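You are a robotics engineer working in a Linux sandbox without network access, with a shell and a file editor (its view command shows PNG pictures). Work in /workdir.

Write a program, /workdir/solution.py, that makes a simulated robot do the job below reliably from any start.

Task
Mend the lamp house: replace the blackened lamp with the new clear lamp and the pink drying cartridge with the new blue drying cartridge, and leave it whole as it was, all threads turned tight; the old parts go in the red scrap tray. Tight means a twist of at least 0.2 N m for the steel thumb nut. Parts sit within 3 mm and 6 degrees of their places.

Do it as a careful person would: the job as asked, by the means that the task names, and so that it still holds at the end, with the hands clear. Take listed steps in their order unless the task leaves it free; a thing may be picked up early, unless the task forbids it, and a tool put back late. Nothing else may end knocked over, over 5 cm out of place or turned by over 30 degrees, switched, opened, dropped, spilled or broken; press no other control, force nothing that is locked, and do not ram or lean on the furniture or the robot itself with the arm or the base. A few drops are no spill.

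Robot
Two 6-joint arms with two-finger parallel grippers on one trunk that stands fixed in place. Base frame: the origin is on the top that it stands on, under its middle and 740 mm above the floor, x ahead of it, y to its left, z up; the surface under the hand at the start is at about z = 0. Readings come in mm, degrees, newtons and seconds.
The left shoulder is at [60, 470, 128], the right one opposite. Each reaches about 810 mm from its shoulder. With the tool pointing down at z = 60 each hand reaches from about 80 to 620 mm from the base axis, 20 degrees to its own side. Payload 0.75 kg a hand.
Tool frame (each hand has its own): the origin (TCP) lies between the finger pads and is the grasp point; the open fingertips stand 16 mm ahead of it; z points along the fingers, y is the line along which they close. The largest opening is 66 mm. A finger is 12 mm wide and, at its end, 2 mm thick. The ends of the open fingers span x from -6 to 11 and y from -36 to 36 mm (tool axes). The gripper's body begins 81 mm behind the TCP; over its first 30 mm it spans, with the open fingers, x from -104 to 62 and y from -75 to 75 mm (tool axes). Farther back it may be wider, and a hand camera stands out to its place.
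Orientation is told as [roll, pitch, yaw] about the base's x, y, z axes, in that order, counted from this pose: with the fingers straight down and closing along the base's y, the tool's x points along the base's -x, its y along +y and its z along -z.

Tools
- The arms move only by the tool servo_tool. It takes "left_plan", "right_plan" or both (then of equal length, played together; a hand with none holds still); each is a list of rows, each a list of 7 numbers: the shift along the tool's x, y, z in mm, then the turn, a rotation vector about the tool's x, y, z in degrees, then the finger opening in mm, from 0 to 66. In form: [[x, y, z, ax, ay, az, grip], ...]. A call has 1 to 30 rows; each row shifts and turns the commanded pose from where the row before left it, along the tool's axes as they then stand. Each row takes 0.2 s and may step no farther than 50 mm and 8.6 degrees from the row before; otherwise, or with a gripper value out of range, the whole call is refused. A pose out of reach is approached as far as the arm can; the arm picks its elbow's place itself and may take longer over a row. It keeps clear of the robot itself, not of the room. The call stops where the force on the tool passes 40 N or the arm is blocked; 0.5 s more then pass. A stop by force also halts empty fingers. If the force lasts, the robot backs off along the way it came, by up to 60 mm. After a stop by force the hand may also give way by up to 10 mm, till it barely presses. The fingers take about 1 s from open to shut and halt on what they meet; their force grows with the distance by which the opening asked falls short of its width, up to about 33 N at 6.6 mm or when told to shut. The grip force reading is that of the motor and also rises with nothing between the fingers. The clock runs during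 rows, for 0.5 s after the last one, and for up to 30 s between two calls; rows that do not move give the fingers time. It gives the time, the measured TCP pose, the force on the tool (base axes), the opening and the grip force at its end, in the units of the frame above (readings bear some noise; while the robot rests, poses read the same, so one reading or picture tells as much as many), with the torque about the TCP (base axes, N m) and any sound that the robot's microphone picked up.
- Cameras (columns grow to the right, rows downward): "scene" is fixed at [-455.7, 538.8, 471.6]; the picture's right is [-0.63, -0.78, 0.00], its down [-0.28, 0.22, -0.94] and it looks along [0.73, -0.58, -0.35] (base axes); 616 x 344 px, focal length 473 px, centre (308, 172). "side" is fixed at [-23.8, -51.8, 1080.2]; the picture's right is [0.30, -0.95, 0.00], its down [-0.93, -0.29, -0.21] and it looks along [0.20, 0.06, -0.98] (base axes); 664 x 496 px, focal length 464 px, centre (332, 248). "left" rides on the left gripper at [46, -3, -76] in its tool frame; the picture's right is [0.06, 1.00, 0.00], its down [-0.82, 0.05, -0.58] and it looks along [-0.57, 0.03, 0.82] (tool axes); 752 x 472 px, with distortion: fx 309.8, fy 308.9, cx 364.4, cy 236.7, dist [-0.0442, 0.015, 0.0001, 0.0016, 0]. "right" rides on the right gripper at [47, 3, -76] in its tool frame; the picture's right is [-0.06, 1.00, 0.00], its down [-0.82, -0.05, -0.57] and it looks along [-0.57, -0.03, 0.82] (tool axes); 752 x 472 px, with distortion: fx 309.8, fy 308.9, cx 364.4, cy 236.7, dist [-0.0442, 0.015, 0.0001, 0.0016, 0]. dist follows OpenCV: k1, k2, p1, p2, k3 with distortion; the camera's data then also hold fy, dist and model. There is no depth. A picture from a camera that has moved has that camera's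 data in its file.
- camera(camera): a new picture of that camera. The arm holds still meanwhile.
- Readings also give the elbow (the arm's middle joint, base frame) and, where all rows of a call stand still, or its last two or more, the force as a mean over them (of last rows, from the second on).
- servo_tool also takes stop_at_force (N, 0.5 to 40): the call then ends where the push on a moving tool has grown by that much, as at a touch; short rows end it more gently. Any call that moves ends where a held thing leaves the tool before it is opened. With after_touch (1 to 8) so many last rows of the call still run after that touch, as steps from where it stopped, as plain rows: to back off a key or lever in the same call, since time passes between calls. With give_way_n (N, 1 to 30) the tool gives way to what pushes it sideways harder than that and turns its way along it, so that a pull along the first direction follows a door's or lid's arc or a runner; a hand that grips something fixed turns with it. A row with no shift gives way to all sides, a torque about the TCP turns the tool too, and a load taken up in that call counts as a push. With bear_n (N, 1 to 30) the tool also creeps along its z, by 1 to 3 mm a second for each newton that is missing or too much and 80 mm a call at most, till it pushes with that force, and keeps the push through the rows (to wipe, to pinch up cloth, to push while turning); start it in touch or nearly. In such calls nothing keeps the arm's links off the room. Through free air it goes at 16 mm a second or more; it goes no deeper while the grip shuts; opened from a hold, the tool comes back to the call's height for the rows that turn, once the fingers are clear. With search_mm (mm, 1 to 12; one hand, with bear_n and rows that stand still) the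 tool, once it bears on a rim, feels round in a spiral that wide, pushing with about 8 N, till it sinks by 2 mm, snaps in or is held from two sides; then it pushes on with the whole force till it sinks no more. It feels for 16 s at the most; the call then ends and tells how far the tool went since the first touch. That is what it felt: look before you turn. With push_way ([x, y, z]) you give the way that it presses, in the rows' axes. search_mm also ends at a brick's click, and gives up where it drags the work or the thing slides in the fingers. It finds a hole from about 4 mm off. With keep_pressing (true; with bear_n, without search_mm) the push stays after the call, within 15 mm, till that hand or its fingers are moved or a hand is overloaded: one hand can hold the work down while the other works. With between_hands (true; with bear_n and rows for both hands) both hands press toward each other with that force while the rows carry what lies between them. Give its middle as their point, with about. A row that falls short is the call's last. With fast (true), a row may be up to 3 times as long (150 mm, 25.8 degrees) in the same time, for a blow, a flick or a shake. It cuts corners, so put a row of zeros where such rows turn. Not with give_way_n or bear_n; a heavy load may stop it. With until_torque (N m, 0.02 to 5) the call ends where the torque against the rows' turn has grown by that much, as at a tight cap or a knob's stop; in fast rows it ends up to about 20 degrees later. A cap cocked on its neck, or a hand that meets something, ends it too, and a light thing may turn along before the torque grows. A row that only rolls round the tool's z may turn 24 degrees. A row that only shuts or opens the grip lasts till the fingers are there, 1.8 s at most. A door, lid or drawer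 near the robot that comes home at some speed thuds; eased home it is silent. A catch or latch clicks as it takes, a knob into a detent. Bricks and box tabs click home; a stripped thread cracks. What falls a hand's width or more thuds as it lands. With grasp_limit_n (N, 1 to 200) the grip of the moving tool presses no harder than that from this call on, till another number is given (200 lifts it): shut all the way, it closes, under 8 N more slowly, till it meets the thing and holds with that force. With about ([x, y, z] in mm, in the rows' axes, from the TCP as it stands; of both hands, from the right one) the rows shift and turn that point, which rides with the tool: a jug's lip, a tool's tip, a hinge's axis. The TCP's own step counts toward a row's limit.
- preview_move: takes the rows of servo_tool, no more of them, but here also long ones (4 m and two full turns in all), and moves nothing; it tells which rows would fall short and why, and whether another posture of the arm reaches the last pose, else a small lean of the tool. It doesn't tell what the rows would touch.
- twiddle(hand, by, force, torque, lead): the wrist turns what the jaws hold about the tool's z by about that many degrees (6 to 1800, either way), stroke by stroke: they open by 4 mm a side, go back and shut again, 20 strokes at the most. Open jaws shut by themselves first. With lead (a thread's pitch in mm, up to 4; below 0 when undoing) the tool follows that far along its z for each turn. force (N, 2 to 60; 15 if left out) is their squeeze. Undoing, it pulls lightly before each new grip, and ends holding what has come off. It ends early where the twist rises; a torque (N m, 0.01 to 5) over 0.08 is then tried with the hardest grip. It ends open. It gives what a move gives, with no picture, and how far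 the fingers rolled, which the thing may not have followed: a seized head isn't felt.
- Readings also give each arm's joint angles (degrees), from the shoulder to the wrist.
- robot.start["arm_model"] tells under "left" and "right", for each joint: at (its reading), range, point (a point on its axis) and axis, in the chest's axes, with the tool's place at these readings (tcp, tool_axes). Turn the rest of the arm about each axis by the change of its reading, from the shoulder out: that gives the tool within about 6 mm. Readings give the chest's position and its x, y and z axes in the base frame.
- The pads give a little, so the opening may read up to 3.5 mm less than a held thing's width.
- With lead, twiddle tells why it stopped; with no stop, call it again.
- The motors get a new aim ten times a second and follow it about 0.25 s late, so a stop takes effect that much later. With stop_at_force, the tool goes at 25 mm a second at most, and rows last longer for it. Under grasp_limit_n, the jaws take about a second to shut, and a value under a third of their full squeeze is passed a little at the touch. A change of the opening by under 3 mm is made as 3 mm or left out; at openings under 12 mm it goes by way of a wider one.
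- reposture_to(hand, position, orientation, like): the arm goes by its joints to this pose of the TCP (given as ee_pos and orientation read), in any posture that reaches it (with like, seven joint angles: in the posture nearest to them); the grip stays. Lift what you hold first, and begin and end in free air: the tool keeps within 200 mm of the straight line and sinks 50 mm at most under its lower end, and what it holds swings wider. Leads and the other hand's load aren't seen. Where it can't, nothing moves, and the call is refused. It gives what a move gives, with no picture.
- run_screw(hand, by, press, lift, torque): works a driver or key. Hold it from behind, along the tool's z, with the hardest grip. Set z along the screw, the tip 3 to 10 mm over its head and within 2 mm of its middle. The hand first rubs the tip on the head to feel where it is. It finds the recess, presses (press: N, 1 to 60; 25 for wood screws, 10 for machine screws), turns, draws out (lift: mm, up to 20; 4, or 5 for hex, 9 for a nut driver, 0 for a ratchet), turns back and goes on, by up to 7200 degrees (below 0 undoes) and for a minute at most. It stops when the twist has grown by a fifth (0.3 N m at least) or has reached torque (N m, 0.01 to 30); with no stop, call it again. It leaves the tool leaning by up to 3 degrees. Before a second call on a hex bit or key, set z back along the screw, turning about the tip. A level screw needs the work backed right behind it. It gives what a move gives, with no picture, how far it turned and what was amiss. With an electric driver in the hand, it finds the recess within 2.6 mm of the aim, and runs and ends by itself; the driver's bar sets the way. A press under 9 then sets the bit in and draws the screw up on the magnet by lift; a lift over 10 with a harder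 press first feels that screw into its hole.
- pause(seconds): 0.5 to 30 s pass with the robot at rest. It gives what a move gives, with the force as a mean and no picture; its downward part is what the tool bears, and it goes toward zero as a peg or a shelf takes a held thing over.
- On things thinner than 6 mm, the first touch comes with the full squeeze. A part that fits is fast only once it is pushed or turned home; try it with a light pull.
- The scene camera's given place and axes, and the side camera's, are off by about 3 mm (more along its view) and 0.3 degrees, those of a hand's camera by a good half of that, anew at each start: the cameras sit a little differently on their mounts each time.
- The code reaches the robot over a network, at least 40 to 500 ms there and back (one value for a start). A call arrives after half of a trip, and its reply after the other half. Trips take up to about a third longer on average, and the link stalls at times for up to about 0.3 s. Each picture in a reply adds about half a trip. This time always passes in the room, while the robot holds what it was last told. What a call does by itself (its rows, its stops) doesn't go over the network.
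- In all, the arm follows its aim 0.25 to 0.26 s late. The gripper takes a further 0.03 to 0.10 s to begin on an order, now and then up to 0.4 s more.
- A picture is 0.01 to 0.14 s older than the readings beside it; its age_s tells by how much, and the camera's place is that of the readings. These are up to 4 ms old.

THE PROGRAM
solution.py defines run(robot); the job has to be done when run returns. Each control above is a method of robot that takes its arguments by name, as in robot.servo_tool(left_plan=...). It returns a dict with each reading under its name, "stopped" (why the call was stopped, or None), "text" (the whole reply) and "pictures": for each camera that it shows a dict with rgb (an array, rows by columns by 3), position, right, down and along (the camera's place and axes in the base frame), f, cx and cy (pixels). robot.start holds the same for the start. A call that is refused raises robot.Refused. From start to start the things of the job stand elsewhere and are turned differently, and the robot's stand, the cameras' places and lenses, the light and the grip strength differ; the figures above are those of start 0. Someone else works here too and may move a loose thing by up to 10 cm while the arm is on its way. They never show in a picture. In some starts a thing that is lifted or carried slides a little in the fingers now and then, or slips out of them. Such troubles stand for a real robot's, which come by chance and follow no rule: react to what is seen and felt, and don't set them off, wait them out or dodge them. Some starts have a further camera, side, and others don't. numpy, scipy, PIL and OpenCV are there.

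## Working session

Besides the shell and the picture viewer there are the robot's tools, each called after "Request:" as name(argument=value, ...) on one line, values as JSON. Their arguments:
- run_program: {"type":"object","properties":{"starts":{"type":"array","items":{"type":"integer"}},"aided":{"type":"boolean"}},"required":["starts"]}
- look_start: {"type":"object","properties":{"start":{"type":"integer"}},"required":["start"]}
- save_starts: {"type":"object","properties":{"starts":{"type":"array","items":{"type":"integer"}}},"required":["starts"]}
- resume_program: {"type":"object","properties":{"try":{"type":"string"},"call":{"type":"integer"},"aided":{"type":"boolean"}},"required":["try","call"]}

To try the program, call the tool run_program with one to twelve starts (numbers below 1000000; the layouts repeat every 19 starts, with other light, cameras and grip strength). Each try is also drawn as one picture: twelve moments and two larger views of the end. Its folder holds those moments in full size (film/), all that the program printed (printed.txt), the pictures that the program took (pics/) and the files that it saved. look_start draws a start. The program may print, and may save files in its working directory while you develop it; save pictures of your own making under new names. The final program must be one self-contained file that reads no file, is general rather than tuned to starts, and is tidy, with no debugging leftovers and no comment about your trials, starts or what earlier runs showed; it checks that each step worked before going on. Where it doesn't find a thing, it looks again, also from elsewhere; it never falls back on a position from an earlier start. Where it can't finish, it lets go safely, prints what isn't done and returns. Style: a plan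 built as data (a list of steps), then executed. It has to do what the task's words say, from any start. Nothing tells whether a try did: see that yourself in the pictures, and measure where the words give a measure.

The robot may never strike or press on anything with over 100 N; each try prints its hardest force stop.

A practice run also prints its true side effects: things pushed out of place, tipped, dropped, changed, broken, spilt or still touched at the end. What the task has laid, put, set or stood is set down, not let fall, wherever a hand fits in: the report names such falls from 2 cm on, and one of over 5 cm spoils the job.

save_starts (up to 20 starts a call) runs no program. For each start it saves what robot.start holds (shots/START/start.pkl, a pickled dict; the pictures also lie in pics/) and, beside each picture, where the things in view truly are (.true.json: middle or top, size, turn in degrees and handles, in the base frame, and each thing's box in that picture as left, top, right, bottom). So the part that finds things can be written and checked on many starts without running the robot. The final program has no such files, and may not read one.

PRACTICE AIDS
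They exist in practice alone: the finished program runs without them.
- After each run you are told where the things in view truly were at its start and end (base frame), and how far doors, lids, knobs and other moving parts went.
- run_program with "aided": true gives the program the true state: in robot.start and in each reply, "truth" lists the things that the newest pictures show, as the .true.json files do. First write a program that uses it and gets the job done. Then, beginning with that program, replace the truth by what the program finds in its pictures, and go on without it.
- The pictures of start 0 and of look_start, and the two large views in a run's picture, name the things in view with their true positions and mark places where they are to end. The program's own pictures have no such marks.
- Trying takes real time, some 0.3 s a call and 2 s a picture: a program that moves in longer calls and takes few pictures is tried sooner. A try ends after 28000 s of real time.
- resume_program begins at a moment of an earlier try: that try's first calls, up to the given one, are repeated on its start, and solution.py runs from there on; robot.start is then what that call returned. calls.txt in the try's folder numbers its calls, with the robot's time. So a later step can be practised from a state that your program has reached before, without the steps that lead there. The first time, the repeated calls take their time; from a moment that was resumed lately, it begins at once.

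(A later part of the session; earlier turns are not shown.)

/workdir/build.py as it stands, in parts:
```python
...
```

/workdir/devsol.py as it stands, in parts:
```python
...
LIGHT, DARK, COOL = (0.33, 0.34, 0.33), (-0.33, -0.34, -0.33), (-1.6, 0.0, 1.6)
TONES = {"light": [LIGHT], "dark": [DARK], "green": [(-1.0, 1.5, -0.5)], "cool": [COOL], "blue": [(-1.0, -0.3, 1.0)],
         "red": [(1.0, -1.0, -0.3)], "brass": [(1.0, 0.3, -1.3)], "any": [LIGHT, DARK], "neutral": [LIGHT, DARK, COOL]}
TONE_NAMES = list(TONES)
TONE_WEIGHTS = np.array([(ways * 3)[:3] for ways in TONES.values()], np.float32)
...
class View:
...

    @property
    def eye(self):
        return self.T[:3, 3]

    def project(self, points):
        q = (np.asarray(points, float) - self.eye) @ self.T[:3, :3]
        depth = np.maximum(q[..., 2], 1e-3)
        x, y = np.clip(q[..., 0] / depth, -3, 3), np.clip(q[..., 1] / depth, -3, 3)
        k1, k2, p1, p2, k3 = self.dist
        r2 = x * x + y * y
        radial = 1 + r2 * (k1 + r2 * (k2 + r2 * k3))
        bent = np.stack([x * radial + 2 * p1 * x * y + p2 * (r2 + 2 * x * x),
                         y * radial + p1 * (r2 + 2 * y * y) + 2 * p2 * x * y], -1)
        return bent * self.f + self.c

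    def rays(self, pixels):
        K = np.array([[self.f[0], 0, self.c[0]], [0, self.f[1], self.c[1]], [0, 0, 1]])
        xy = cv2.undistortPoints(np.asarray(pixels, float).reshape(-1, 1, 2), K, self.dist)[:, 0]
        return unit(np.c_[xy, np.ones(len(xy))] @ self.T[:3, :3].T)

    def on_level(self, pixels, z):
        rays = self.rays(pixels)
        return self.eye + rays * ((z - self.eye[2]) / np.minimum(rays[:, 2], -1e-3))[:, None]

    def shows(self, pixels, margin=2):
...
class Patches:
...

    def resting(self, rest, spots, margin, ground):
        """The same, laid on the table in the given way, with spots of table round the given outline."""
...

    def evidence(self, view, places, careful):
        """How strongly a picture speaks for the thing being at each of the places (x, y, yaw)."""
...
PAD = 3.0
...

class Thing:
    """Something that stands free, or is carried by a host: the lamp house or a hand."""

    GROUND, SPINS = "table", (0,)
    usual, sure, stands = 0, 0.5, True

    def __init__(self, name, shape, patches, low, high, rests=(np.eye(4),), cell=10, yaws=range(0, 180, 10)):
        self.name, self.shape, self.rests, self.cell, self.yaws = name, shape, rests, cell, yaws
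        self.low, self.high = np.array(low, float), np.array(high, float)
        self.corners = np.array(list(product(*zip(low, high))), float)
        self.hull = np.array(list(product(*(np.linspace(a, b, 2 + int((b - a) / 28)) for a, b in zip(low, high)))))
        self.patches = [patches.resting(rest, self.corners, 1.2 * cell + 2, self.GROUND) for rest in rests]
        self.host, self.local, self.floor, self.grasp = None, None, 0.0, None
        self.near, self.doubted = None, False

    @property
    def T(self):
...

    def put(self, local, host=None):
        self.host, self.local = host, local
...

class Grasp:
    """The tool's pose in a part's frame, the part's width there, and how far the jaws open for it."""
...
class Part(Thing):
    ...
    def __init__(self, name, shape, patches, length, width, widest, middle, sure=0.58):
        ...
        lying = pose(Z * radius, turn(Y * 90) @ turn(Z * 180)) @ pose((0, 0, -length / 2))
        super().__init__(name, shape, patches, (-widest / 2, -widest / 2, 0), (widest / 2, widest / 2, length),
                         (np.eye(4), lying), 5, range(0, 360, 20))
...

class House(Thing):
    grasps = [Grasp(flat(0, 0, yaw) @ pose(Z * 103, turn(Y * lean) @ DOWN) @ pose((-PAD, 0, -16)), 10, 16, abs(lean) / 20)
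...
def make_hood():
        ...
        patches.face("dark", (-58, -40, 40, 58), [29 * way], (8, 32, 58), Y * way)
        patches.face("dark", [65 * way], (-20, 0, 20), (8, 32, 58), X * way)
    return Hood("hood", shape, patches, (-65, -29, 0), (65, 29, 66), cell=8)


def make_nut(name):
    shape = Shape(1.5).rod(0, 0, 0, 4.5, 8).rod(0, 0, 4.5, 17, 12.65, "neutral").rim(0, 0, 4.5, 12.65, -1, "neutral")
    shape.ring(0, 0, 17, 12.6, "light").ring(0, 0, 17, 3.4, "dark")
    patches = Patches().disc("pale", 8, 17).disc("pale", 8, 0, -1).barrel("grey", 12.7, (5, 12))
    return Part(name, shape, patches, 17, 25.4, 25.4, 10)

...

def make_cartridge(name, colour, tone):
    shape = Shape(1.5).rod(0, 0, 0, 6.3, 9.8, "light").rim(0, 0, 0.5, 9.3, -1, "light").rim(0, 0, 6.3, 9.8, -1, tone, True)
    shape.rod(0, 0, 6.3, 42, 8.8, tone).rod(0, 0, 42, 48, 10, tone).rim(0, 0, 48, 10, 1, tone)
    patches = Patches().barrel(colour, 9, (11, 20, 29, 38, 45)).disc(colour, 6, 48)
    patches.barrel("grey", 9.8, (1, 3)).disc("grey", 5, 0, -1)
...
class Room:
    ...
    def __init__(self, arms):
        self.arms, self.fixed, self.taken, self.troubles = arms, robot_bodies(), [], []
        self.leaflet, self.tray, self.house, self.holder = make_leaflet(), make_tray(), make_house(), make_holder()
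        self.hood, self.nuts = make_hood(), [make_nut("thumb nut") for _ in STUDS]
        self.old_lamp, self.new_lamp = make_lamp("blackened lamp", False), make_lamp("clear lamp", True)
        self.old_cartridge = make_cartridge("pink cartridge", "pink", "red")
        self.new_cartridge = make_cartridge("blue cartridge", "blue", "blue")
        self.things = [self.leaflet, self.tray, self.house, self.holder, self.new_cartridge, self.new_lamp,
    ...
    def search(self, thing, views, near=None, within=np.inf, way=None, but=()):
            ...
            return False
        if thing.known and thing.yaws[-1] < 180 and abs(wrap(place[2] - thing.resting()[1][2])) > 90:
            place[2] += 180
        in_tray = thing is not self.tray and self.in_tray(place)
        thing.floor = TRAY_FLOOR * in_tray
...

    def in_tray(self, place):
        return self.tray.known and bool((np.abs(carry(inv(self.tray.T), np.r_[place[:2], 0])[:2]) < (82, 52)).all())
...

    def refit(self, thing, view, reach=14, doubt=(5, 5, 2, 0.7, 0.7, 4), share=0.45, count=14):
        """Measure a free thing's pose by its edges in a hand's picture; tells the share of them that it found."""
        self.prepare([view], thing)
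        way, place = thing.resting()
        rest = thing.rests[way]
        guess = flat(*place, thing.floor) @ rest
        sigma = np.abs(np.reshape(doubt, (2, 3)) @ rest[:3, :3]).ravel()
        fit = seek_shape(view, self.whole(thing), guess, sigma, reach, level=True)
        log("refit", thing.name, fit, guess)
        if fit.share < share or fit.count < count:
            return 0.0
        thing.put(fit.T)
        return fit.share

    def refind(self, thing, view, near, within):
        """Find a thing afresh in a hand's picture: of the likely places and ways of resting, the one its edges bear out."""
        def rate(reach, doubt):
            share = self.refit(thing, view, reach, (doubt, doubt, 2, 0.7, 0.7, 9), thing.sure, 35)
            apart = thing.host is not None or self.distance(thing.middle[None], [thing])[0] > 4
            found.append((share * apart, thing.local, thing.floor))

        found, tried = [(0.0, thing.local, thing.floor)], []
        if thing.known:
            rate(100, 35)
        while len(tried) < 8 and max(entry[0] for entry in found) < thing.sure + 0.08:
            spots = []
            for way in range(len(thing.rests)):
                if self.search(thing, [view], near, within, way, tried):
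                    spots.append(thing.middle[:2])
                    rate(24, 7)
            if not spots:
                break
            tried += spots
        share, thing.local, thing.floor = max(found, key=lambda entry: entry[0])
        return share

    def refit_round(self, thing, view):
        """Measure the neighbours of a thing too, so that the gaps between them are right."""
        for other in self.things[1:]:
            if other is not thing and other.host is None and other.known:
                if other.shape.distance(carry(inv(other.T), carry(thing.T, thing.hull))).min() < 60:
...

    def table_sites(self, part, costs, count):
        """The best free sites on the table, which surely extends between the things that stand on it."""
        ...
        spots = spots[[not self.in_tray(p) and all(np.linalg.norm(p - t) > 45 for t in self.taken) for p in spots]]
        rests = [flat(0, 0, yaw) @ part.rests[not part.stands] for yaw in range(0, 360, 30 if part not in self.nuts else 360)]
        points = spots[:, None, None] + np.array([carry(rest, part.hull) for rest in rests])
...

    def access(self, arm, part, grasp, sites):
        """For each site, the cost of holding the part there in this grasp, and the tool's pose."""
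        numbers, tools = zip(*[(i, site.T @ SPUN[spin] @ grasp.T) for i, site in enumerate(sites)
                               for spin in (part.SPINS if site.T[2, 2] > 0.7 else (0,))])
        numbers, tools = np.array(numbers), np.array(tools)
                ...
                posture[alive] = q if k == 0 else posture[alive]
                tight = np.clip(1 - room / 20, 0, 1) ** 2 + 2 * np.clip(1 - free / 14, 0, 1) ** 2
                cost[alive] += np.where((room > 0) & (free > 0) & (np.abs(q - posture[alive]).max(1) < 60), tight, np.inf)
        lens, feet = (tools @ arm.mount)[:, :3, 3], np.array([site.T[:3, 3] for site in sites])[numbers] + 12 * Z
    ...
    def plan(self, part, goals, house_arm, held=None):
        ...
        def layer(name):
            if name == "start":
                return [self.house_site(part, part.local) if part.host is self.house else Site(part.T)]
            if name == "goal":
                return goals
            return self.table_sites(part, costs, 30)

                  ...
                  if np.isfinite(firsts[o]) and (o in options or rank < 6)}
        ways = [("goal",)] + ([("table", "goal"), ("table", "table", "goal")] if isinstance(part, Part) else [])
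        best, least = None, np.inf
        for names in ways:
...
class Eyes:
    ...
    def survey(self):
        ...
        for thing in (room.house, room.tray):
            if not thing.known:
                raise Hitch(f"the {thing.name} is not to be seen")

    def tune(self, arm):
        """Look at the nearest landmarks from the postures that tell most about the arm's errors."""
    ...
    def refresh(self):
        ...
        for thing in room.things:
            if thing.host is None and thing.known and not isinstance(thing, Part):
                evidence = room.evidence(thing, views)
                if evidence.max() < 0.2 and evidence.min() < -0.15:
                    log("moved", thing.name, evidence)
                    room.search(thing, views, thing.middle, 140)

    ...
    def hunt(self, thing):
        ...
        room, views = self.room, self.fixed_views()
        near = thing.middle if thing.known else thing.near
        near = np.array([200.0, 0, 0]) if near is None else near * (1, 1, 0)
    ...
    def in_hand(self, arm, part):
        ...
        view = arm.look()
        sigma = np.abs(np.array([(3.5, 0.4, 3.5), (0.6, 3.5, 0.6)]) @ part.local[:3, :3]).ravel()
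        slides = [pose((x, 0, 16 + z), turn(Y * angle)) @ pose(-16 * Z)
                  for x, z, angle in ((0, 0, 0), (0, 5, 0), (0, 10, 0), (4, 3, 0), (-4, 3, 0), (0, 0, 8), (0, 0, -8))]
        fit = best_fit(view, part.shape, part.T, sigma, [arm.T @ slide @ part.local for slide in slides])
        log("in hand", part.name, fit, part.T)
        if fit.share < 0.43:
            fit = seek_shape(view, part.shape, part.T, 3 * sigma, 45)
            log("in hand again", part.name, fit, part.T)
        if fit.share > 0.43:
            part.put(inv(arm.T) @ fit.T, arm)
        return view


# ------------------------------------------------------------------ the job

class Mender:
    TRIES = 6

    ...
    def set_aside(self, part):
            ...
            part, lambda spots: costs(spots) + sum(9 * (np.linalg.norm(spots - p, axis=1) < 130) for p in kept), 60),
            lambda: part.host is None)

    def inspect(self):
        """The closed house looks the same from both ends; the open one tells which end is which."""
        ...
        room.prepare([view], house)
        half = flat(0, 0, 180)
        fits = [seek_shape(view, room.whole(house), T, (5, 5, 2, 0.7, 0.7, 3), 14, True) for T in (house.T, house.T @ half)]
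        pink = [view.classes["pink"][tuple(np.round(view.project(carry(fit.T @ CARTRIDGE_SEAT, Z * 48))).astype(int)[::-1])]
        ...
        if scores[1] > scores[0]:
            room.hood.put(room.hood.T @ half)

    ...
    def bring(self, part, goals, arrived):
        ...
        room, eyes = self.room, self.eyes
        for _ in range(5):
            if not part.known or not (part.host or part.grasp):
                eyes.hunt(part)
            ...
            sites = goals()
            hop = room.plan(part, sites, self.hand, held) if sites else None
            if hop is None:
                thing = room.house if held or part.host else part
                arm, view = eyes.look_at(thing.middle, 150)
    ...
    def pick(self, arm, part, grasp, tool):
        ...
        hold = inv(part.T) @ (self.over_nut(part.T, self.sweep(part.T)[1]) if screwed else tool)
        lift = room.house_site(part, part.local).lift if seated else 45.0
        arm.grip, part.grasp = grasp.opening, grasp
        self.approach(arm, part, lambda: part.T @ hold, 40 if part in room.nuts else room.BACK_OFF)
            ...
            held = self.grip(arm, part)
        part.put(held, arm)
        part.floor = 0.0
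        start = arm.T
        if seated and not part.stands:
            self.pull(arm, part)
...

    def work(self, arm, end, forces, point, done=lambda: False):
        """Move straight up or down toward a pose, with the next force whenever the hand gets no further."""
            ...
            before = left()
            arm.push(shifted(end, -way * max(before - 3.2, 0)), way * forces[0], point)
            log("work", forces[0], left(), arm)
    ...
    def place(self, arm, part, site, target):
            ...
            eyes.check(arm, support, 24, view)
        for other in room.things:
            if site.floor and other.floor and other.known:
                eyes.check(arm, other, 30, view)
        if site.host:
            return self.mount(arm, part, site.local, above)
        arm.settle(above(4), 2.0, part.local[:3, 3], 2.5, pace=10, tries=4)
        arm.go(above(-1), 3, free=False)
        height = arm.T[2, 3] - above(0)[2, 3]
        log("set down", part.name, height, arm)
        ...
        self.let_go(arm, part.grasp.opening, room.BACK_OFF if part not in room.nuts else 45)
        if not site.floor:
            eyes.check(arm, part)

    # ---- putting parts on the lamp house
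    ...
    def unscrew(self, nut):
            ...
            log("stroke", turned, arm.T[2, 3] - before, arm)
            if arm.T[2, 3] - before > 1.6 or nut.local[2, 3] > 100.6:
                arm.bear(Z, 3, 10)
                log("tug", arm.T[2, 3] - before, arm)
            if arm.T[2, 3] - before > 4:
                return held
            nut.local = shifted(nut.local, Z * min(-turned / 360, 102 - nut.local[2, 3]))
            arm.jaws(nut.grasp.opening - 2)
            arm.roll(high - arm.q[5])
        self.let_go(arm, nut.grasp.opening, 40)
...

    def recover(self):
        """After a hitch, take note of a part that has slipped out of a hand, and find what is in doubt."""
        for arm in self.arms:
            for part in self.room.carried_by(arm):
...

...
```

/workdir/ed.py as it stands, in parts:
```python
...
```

```bash
cd /workdir && cat > /tmp/e4.py <<'EOF'
import sys; sys.path.insert(0,'/workdir')
from ed import *
# ---- vision
sub('b','''"blue": [(-1.0, -0.3, 1.0)],
         "red": [(1.0, -1.0, -0.3)], "brass": [(1.0, 0.3, -1.3)], "any": [LIGHT, DARK], "neutral": [LIGHT, DARK, COOL]}''',
'''"blue": [(-1.0, -0.3, 1.0)],
         "red": [(1.0, -1.0, -0.3)], "pink": [(1.0, -1.0, -0.3), (-0.7, 0.3, 0.9)], "brass": [(1.0, 0.3, -1.3)],
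         "any": [LIGHT, DARK], "neutral": [LIGHT, DARK, COOL]}''')
cut('b','    def resting(self, rest, spots','    def evidence','''    def resting(self, rest):
        new = Patches()
        for group, rows in self.groups.items():
            new.add(group, carry(rest, rows[:, :3]), rows[:, 3:] @ rest[:3, :3].T)
        return new

    def surround(self, group, outline, margin):
        """Add spots of the ground round an outline."""
        low, high = outline.min(0), outline.max(0)
        xs, ys = (np.linspace(low[i], high[i], 7)[1::2] for i in (0, 1))
        for way, edge in ((-1, low - margin), (1, high + margin)):
            self.face(group, xs, edge[1:2], [0], Y * way * high[2] + Z * margin)
            self.face(group, edge[:1], ys, [0], X * way * high[2] + Z * margin)
        return self

''')
# ---- things
cut('d','class Thing:','    @property\n    def T(self)','''class Thing:
    """Something that stands free, has fallen on another thing (perched), or is carried by the lamp house or a hand (host)."""

    GROUND, SPINS = "table", (0,)
    usual, sure, stands = 0, 0.5, True

    def __init__(self, name, shape, spots, low, high, rests=(np.eye(4),), cell=10, yaws=range(0, 180, 10)):
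        self.name, self.shape, self.spots, self.rests, self.cell, self.yaws = name, shape, spots, rests, cell, yaws
        self.low, self.high = np.array(low, float), np.array(high, float)
        self.corners = np.array(list(product(*zip(low, high))), float)
        self.hull = np.array(list(product(*(np.linspace(a, b, 2 + int((b - a) / 28)) for a, b in zip(low, high)))))
        self.patches = [spots.resting(rest).surround(self.GROUND, carry(rest, self.corners), 1.2 * cell + 2) for rest in rests]
        self.host, self.local, self.floor, self.grasp = None, None, 0.0, None
        self.last, self.doubted, self.perched = pose(200 * X), False, False

''')
cut('d','    def put(self, local, host=None):','class Grasp:','''    @property
    def place(self):
        return self.T if self.known else self.last

    def put(self, local, host=None, perched=False):
        self.host, self.local, self.perched = host, local, perched

    def lose(self):
        self.last = self.T
        self.put(None)

    def face_like(self, T):
        """Of the two poses in which a thing looks the same, take the one that is nearer to T."""
        if self.yaws[-1] < 180 and self.T[:3, 0] @ T[:3, 0] < 0:
            self.local = self.local @ HALF_TURN

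    def resting(self):
        """The number of the way in which it rests, and its place (x, y, yaw) on the table."""
        way = int(np.argmax([rest[2, :3] @ self.T[2, :3] for rest in self.rests]))
        level = self.T @ inv(self.rests[way])
        return way, np.r_[level[:2, 3], heading(level[:3, 0])]


''')
sub('d','''class Thing:
''','''HALF_TURN = flat(0, 0, 180)


class Thing:
''')
cut('d','''        super().__init__(name, shape, patches, (-widest / 2''','class House(Thing)','''        rests = (np.eye(4), lying, pose(Z * length, DOWN))
        super().__init__(name, shape, patches, (-widest / 2, -widest / 2, 0), (widest / 2, widest / 2, length),
                         rests, 5, range(0, 360, 20))
        self.usual, self.sure = int(not self.stands), sure
        self.grasps = [Grasp(pose((PAD, 0, length + 6), DOWN), width, 10)] if self.stands else []
        slants = {45: 0.5, 135: 0.5} if self.stands else {38: 0.2, 46: 0, 55: 0.3, 66: 0.6, 90: 0.6, 115: 3, 132: 3}
        for slant, roll, lean, along in product(slants, (0, 180), (0, -20, 20), (0, -10, 9)):
            sin, cos = np.sin(np.radians(slant)), abs(np.cos(np.radians(slant)))
            beyond = min(10, (radius - 2.5 - 5.5 * cos - (width / 2 + 4) * np.sin(np.radians(abs(lean)))) / sin)
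            beyond = (4 + (slant < 90)) * (not lean) if self.stands else beyond
            if beyond > 2 and (not along or (slant >= 66 and not self.stands)):
                held = pose(Z * (middle + along), turn(Z * lean) @ turn(Y * slant) @ DOWN @ turn(Z * roll))
                cost = slants[slant] + 0.7 * (roll == 0) + Grasp.AWKWARD * (bool(lean) + bool(along))
                self.grasps.append(Grasp(held @ pose((-3, 0, beyond - 16)), width, 9, cost))
        for roll, lean in product((90, -90), (0, -25, 25)):
            held = pose(Z * length / 2, turn(Z * lean) @ turn(Y * 90) @ DOWN @ turn(Z * roll))
            self.grasps.append(Grasp(held @ pose((-3, 0, min(radius - 4, 8) - 16)), length, 9, 4 + abs(lean) / 25))

    def resting(self):
        way = int(np.argmin([abs(rest[2, 2] - self.T[2, 2]) for rest in self.rests]))
        return way, np.r_[self.middle[:2], heading(self.T[:3, 2] if way == 1 else self.T[:3, 0] * self.rests[way][0, 0])]


class Hood(Thing):
    """It is carried by the faces of its handle; when it has toppled, it is stood up by the handle's ends."""

    grasps = [Grasp(flat(0, 0, yaw) @ pose((2, 0, 88), DOWN), 10, 16) for yaw in (0, 180)]
    grasps += [Grasp(pose(Z * 81, turn(X * slant) @ DOWN @ turn(Z * roll)) @ pose((-PAD, 0, -9)), 34, 14, 1 + abs(abs(slant) - 45) / 20)
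               for slant, roll in product((-60, -45, -25, 25, 45, 60), (-90, 90))]

    @staticmethod
    def tipped(sideways, endways=0):
        """Its pose on the table when it is tipped by these angles."""
        R = turn(Y * endways) @ turn(X * sideways)
        corners = np.array(list(product((-65, 65), (-29, 29), (-33, 33)))) @ R.T
        return pose(-Z * corners[:, 2].min(), R) @ pose(-33 * Z)


''')
sub('d','(65, 29, 66), cell=8)\n\n\ndef make_nut','(65, 29, 66), [Hood.tipped(angle) for angle in (0, 90, -90)], 8)\n\n\ndef make_nut')
sub('d','''        patches.face("dark", [65 * way], (-20, 0, 20), (8, 32, 58), X * way)
    return Hood''','''        patches.face("dark", [65 * way], (-20, 0, 20), (8, 32, 58), X * way)
        patches.face("green", (-10, 0, 10), [5 * way], [79], Y * way)
    return Hood''')
sub('d','''    shape.ring(0, 0, 17, 12.6, "light").ring(0, 0, 17, 3.4, "dark")
''','''    shape.ring(0, 0, 17, 12.6, "light").ring(0, 0, 17, 3.4, "dark")
    shape.ring(0, 0, 0, 8, "any").ring(0, 0, 0, 3.4, "dark")
''')
sub('d','make_cartridge(name, colour, tone):','make_cartridge(name, tone):')
sub('d','patches = Patches().barrel(colour, 9, (11, 20, 29, 38, 45)).disc(colour, 6, 48)','patches = Patches().barrel(tone, 9, (11, 20, 29, 38, 45)).disc(tone, 6, 48)')
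sub('e','"pink cartridge", "pink", "red")','"pink cartridge", "pink")')
sub('e','"blue cartridge", "blue", "blue")','"blue cartridge", "blue")')
# ---- room
sub('e','''        if thing.known and thing.yaws[-1] < 180 and abs(wrap(place[2] - thing.resting()[1][2])) > 90:
            place[2] += 180
''','')
cut('e','    def in_tray(self, place):','    def in_tray(self, place):','''    def perches(self, thing, view):
        """The likeliest poses, by its colours, of a thing that has fallen on the lamp house or the holder."""
        levels = [(self.house, 30), (self.house, 96 if self.hood.host is self.house else 43), (self.holder, 19)]
        rests, found = thing.rests, []
        if thing is self.hood:
            levels[-1] = self.house, 0
            rests = [Hood.tipped(*angles) for angles in product(range(-120, 121, 30), (-25, 0, 25))]
        self.prepare([view], thing)
        for (support, height), rest in product(levels, rests):
            if support.known and view.shows(view.project(support.middle)):
                rest, back = shifted(rest, Z * height), inv(support.T)
                place, evidence = thing.spots.resting(rest).search([view], thing.cell, thing.yaws, lambda xy: (
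                    np.abs(xy @ back[:2, :2].T + back[:2, 3]) < support.high[:2] + thing.high[0]).all(1))
                if evidence > 0.35:
                    found.append((evidence, flat(*place) @ rest))
        return [T for _, T in sorted(found, key=lambda entry: -entry[0])[:12]]

''')
cut('e','    def refit(self, thing, view','    def refit_round','''    def refit(self, thing, view, reach=14, doubt=(5, 5, 2, 0.7, 0.7, 4), share=0.45, count=14):
        """Measure a free thing's pose by its edges in a hand's picture; tells the share of them that it found."""
        self.prepare([view], thing)
        way, place = thing.resting()
        fits = []
        for other in (0, 2) if thing in self.nuts and way != 1 else (way,):
            rest, doubts = thing.rests[other], np.reshape(doubt, (2, 3))
            guess = flat(*place, thing.floor) @ rest
            if thing.perched:
                guess, doubts = thing.T @ inv(thing.rests[way]) @ rest, np.outer((1, 2), np.ones(3)) * doubts.max(1)[:, None]
            fit = seek_shape(view, self.whole(thing), guess, np.abs(doubts @ rest[:3, :3]).ravel(), reach, level=True)
            log("refit", thing.name, fit, guess)
            fits.append((fit.share + 0.06 * (other == way), fit))
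        fit = max(fits, key=lambda entry: entry[0])[1]
        if fit.share < share or fit.count < count:
            return 0.0
        thing.local = fit.T
        return fit.share

    def refind(self, thing, view, near, within, fallen=False):
        """Find a thing afresh in a hand's picture: of the likely places and ways of resting, the one its edges bear out."""
        def rate(reach, doubt):
            share = self.refit(thing, view, reach, (doubt, doubt, 2, 0.7, 0.7, 9), thing.sure, 35)
            apart = thing is self.hood or self.distance(thing.middle[None], [thing])[0] > 4
            found.append((share * apart - 0.05 * thing.perched, thing.local, thing.floor, thing.perched))

        def sure(margin):
            return max(entry[0] for entry in found) > thing.sure + margin

        found, tried, before = [(0.0, thing.local, thing.floor, thing.perched)], [], thing.place
        if thing.known and not thing.perched:
            rate(100, 35)
        while len(tried) < 8 and not sure(0.08):
            spots = []
            for way in range(len(thing.rests)):
                if self.search(thing, [view], near, within, way, tried):
                    spots.append(thing.middle[:2])
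                    rate(24, 7)
            if not spots:
                break
            tried += spots
        if fallen and not sure(0.2):
            for T in self.perches(thing, view):
                thing.put(T, perched=True)
                thing.floor = 0.0
                rate(24, 7)
        share, thing.local, thing.floor, thing.perched = max(found, key=lambda entry: entry[0])
        if share:
            thing.face_like(before)
        return share

''')
sub('e','    def table_sites(self, part, costs, count):','    def table_sites(self, part, costs, count, lying=False):')
sub('e','''        rests = [flat(0, 0, yaw) @ part.rests[not part.stands] for yaw in range(0, 360, 30 if part not in self.nuts else 360)]''',
'''        way = 1 if lying else part.usual
        rests = [flat(0, 0, yaw) @ part.rests[way] for yaw in range(0, 360, 30 if way or part is self.hood else 360)]''')
sub('e','''    def access(self, arm, part, grasp, sites):''','''    def own_site(self, part):
        if part.host is self.house:
            return self.house_site(part, part.local)
        return Site(part.T, lift=90.0 if part.perched or (part is self.hood and part.T[2, 2] < 0.9) else 45.0)

    def access(self, arm, part, grasp, sites):''')
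sub('e','if site.T[2, 2] > 0.7 else (0,))])','if abs(site.T[2, 2]) > 0.7 else (0,))])')
sub('e','''2 * np.clip(1 - free / 14, 0, 1) ** 2
                cost[alive] += np.where((room > 0) & (free > 0) &''','''2 * np.clip(1 - free / 14, 0, 1) ** 2 + np.clip(3 - free, 0, 6) / 2
                cost[alive] += np.where((room > -self.slack) & (free > -self.slack) &''')
sub('e','        self.arms, self.fixed, self.taken, self.troubles = arms, robot_bodies(), [], []\n','        self.arms, self.fixed, self.taken, self.troubles, self.slack = arms, robot_bodies(), [], [], 0.0\n')
sub('e','''                return [self.house_site(part, part.local) if part.host is self.house else Site(part.T)]''','''                return [self.own_site(part)]''')
sub('e','return self.table_sites(part, costs, 30)','return self.table_sites(part, costs, 30 + int(25 * self.slack), name == "lying")')
sub('e','''        ways = [("goal",)] + ([("table", "goal"), ("table", "table", "goal")] if isinstance(part, Part) else [])
''','''        ways = [("goal",), ("table", "goal"), ("table", "table", "goal")]
        if part in self.nuts:
            ways[2:] = ("lying", "goal"), ("lying", "table", "goal")
''')
# ---- eyes
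sub('f','''            if thing.host is None and thing.known and not isinstance(thing, Part):
                evidence = room.evidence(thing, views)
                if evidence.max() < 0.2 and evidence.min() < -0.15:
                    log("moved", thing.name, evidence)
                    room.search(thing, views, thing.middle, 140)''','''            if thing.host is None and thing.known and not thing.perched and not isinstance(thing, Part):
                evidence, before = room.evidence(thing, views), thing.T
                if evidence.max() < 0.2 and evidence.min() < -0.15:
                    log("moved", thing.name, evidence)
                    room.search(thing, views, thing.middle, 140, thing.resting()[0])
                    thing.face_like(before)''')
cut('f','        near = thing.middle if thing.known else thing.near','        if not thing.known:\n            raise Hitch(f"the {thing.name} is not to be seen")\n\n    def check','''        near, before = thing.place[:3, 3] * (1, 1, 0), (thing.local, thing.floor, thing.perched)
        targets = [np.array([x, y, 0.0]) for x, y in product((-120, 110, 300, 480), (-260, -90, 90, 260))]
        targets = [near] + sorted(targets, key=lambda p: np.linalg.norm(p - near))
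        if room.search(thing, views, near, 250):
            targets.insert(int(np.linalg.norm(thing.middle - near) > 130), thing.middle * (1, 1, 0))
        thing.local, thing.floor, thing.perched = before
        for rank, target in enumerate(targets):
            _, view = self.look_at(target, 190)
            if view and room.refind(thing, view, target, 240, thing.grasp is not None and rank < 5):
                return
''')
cut('f','        sigma = np.abs(np.array([(3.5, 0.4, 3.5)',None,'''        sigma = np.abs(np.array([(3.5, 0.4, 3.5), (0.6, 3.5, 0.6)]) @ part.local[:3, :3]).ravel()

        def slid(ways):
            return [arm.T @ pose((x, 0, 12 + z), turn(Y * angle)) @ pose(-12 * Z) @ part.local for x, z, angle in ways]

        fit = best_fit(view, part.shape, part.T, sigma, slid(
            [(0, 0, 0), (0, 5, 0), (0, 10, 0), (4, 3, 0), (-4, 3, 0), (0, 0, 8), (0, 0, -8)]))
        log("in hand", part.name, fit, part.T)
        if fit.share < (0.75 if part is self.room.hood else 0.43):
            fits = [fit, seek_shape(view, part.shape, part.T, 3 * sigma, 45)]
            fits += [best_fit(view, part.shape, T, sigma, [T]) for T in slid(product([0], (0, 5), range(-90, 91, 12)))]
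            fit = max(fits, key=lambda f: f.share * (f.count > 25) - 0.1 * (f is not fits[0]))
            log("in hand again", part.name, fit, part.T)
        if fit.share > 0.43:
            part.put(inv(arm.T) @ fit.T, arm)
        return view
''')
# ---- job
sub('g','    TRIES = 6','    TRIES = 8')
sub('g','''            lambda: part.host is None)

    def inspect''','''            lambda: part.host is None and not part.perched and part.T[2, 2] > 0.9
            and room.distance(carry(part.T, part.hull), [part]).min() > 10)

    def inspect''')
sub('g','''        half = flat(0, 0, 180)
''','')
sub('g','house.T @ half','house.T @ HALF_TURN')
sub('g','room.hood.T @ half)','room.hood.T @ HALF_TURN)')
sub('g','''            hop = room.plan(part, sites, self.hand, held) if sites else None
            if hop is None:
''','''            for room.slack in (0.0, 1.0, 2.0):
                hop = room.plan(part, sites, self.hand, held) if sites else None
                if hop:
                    break
            else:
''')
sub('g','        for _ in range(5):\n            if not part.known or','        for _ in range(6):\n            if not part.known or')
sub('g','''        lift = room.house_site(part, part.local).lift if seated else 45.0
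''','''        lift = room.own_site(part).lift
''')
sub('g','''        part.put(held, arm)
        part.floor = 0.0
        start = arm.T
''','''        start = pose(np.r_[arm.T[:2, 3], (part.T @ hold)[2, 3]], arm.T[:3, :3])
        part.put(held, arm)
        part.floor = 0.0
''')
sub('g','''        for other in room.things:
            if site.floor and other.floor and other.known:
                eyes.check(arm, other, 30, view)
''','')
sub('g','''        arm.settle(above(4), 2.0, part.local[:3, 3], 2.5, pace=10, tries=4)
        arm.go(above(-1), 3, free=False)
''','''        arm.settle(above(22), 2.0, part.local[:3, 3], 3, pace=10, tries=3)
        self.work(arm, above(0), (1.5, 3), part.local[:3, 3], step=6)
''')
sub('g','''        if not site.floor:
            eyes.check(arm, part)
''','''        eyes.check(arm, part, 20)
''')
sub('g','def work(self, arm, end, forces, point, done=lambda: False):','def work(self, arm, end, forces, point, done=lambda: False, step=3.2):')
sub('g','max(before - 3.2, 0)','max(before - step, 0)')
sub('g','''            if arm.T[2, 3] - before > 1.6 or nut.local[2, 3] > 100.6:
''','''            if arm.T[2, 3] - before < 6 and (arm.T[2, 3] - before > 1.6 or nut.local[2, 3] > 100.6):
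''')
sub('g','''        else:
            arm.bear(Z, 3, 10)
        log("tug", arm.T[2, 3] - before, arm)
        if cocked or arm.T[2, 3] - before > 3.5:
            arm.go(shifted(arm.T, Z * 25), 6)''','''        else:
            arm.bear(Z, 3, 10)
            if 1 < arm.T[2, 3] - before < 4:
                arm.bear(Z, 4, 10)
        log("tug", arm.T[2, 3] - before, arm)
        if cocked or arm.T[2, 3] - before > 3.5:
            arm.go(shifted(start, Z * 30), 6)''')
cut('g','    def recover(self):','        for thing in self.room.things:\n            if thing.doubted','''    def recover(self):
        """After a hitch: note what has slipped out of a hand, back away from what was hit, and find what is in doubt."""
        for arm in self.arms:
            blocked = "force" in (arm.stopped or "") or "block" in (arm.stopped or "")
            for part in self.room.carried_by(arm):
                arm.jaws(0)
                if arm.width < part.grasp.width - 7:
                    part.lose()
            loaded = self.room.carried_by(arm)
            if not loaded and not arm.grip:
                arm.jaws(min(arm.width + 12, 66))
            if blocked:
                arm.go(shifted(arm.T, 25 * (Z if loaded else -arm.T[:3, 2])), 6, free=False)
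''')
sub('g','''            except Hitch as hitch:
                print''','''            except Hitch as hitch:
                print''')
EOF
python3 /tmp/e4.py && python3 build.py && grep -n "\.near\b\|wrap(" src/*.py; python3 - <<'EOF'
import re
s=open('/workdir/st.py').read()
EOF
sed -i "s/k in ('shape', 'grasps', 'patches', 'fixed', 'rests', 'width')/k in ('shape', 'grasps', 'patches', 'spots', 'fixed', 'rests', 'width')/" st.py devlog.py; python3 build.py; cat > /tmp/nutcmp.py <<'EOF'
import sys; sys.path.insert(0,'/workdir')
from ov import *
for run in sorted(glob.glob('runs/041_*')):
    seen=set(); out=[]
    for rec in records(run):
        if rec['name']=='thumb nut' and rec['tag']=='refit' and rec['pic'] not in seen and rec['fit'][2,2]>.9 and (len(out)<9 or run.endswith('13')):
            job,arm,view,thing=restore(run,rec); seen.add(rec['pic'])
            job.room.prepare([view],thing); r=[]
            for way in (0,2):
                f=seek_shape(view,thing.shape,flat(*rec['fit'][:2,3])@thing.rests[way],(5,5,2,.7,.7,4),14,True); r.append(f)
            if max(r[0].count,r[1].count)>35: out.append('%s:%d/%d'%(rec['pic'],100*r[0].share,100*r[1].share))
    print(run[9:],' '.join(out))
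EOF
python3 /tmp/nutcmp.py
```

```text
src/a_geom.py:54:def wrap(angle):
start11 148:52/47 233:80/51 264:82/52 431:51/52 571:72/58 575:65/54 577:77/50 670:91/50 674:72/48
start12 149:66/47 237:77/47 266:62/55 503:68/54 506:66/51 513:77/50 515:75/49 588:87/52 590:81/51
start13 139:58/54 223:70/51 251:95/61 501:52/45 503:56/44 505:64/53 582:72/48 584:68/47 587:84/52 598:83/60 603:35/73 607:44/28 609:79/94 613:38/74 617:40/27 619:82/86 623:59/72 625:51/71 631:73/80 634:72/79 681:41/22 693:40/30 695:34/21 697:38/39 702:34/28 707:48/33
start14 135:57/44 205:77/41 232:92/60 548:37/40 559:82/52 563:81/42 566:77/43 568:79/51 639:68/50
start15 129:50/45 206:72/50 237:92/52 332:69/37 420:90/58 457:49/42 459:56/43 461:63/50 549:81/49
start16 134:79/45 217:65/43 489:85/51 491:76/42 495:78/48 571:56/42 574:60/42 582:66/50
start17 142:83/50 229:79/51 476:87/51 479:89/50 481:82/50 574:81/50 576:84/46 578:83/49
start6 129:65/52 226:50/50
start7 122:65/48 126:66/50 200:85/49 204:76/45 340:86/52 483:68/48 485:62/44 487:65/50 567:83/50
start9 150:62/46 247:63/44
```

```bash
cd /workdir && ls && wc -l src/*
```

```text
__pycache__
all3.sh
build.py
dev.py
devlog.py
devsol.py
ed.py
exp.py
lampset.py
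lg.sh
mont.py
nl.sh
ov.py
pics
runs
shots
solution.py
src
st.py
start0
state_open15.pkl
state_spares15.pkl
t1.py
t10.py
t11.py
t12.py
t2.py
t3.py
t4.py
t5.py
t6.py
t7.py
t8.py
t9.py
v
    80 src/a_geom.py
   446 src/b_vision.py
   269 src/c_kin.py
   235 src/d_things.py
   361 src/e_room.py
   214 src/f_eyes.py
   503 src/g_job.py
  2108 total
```

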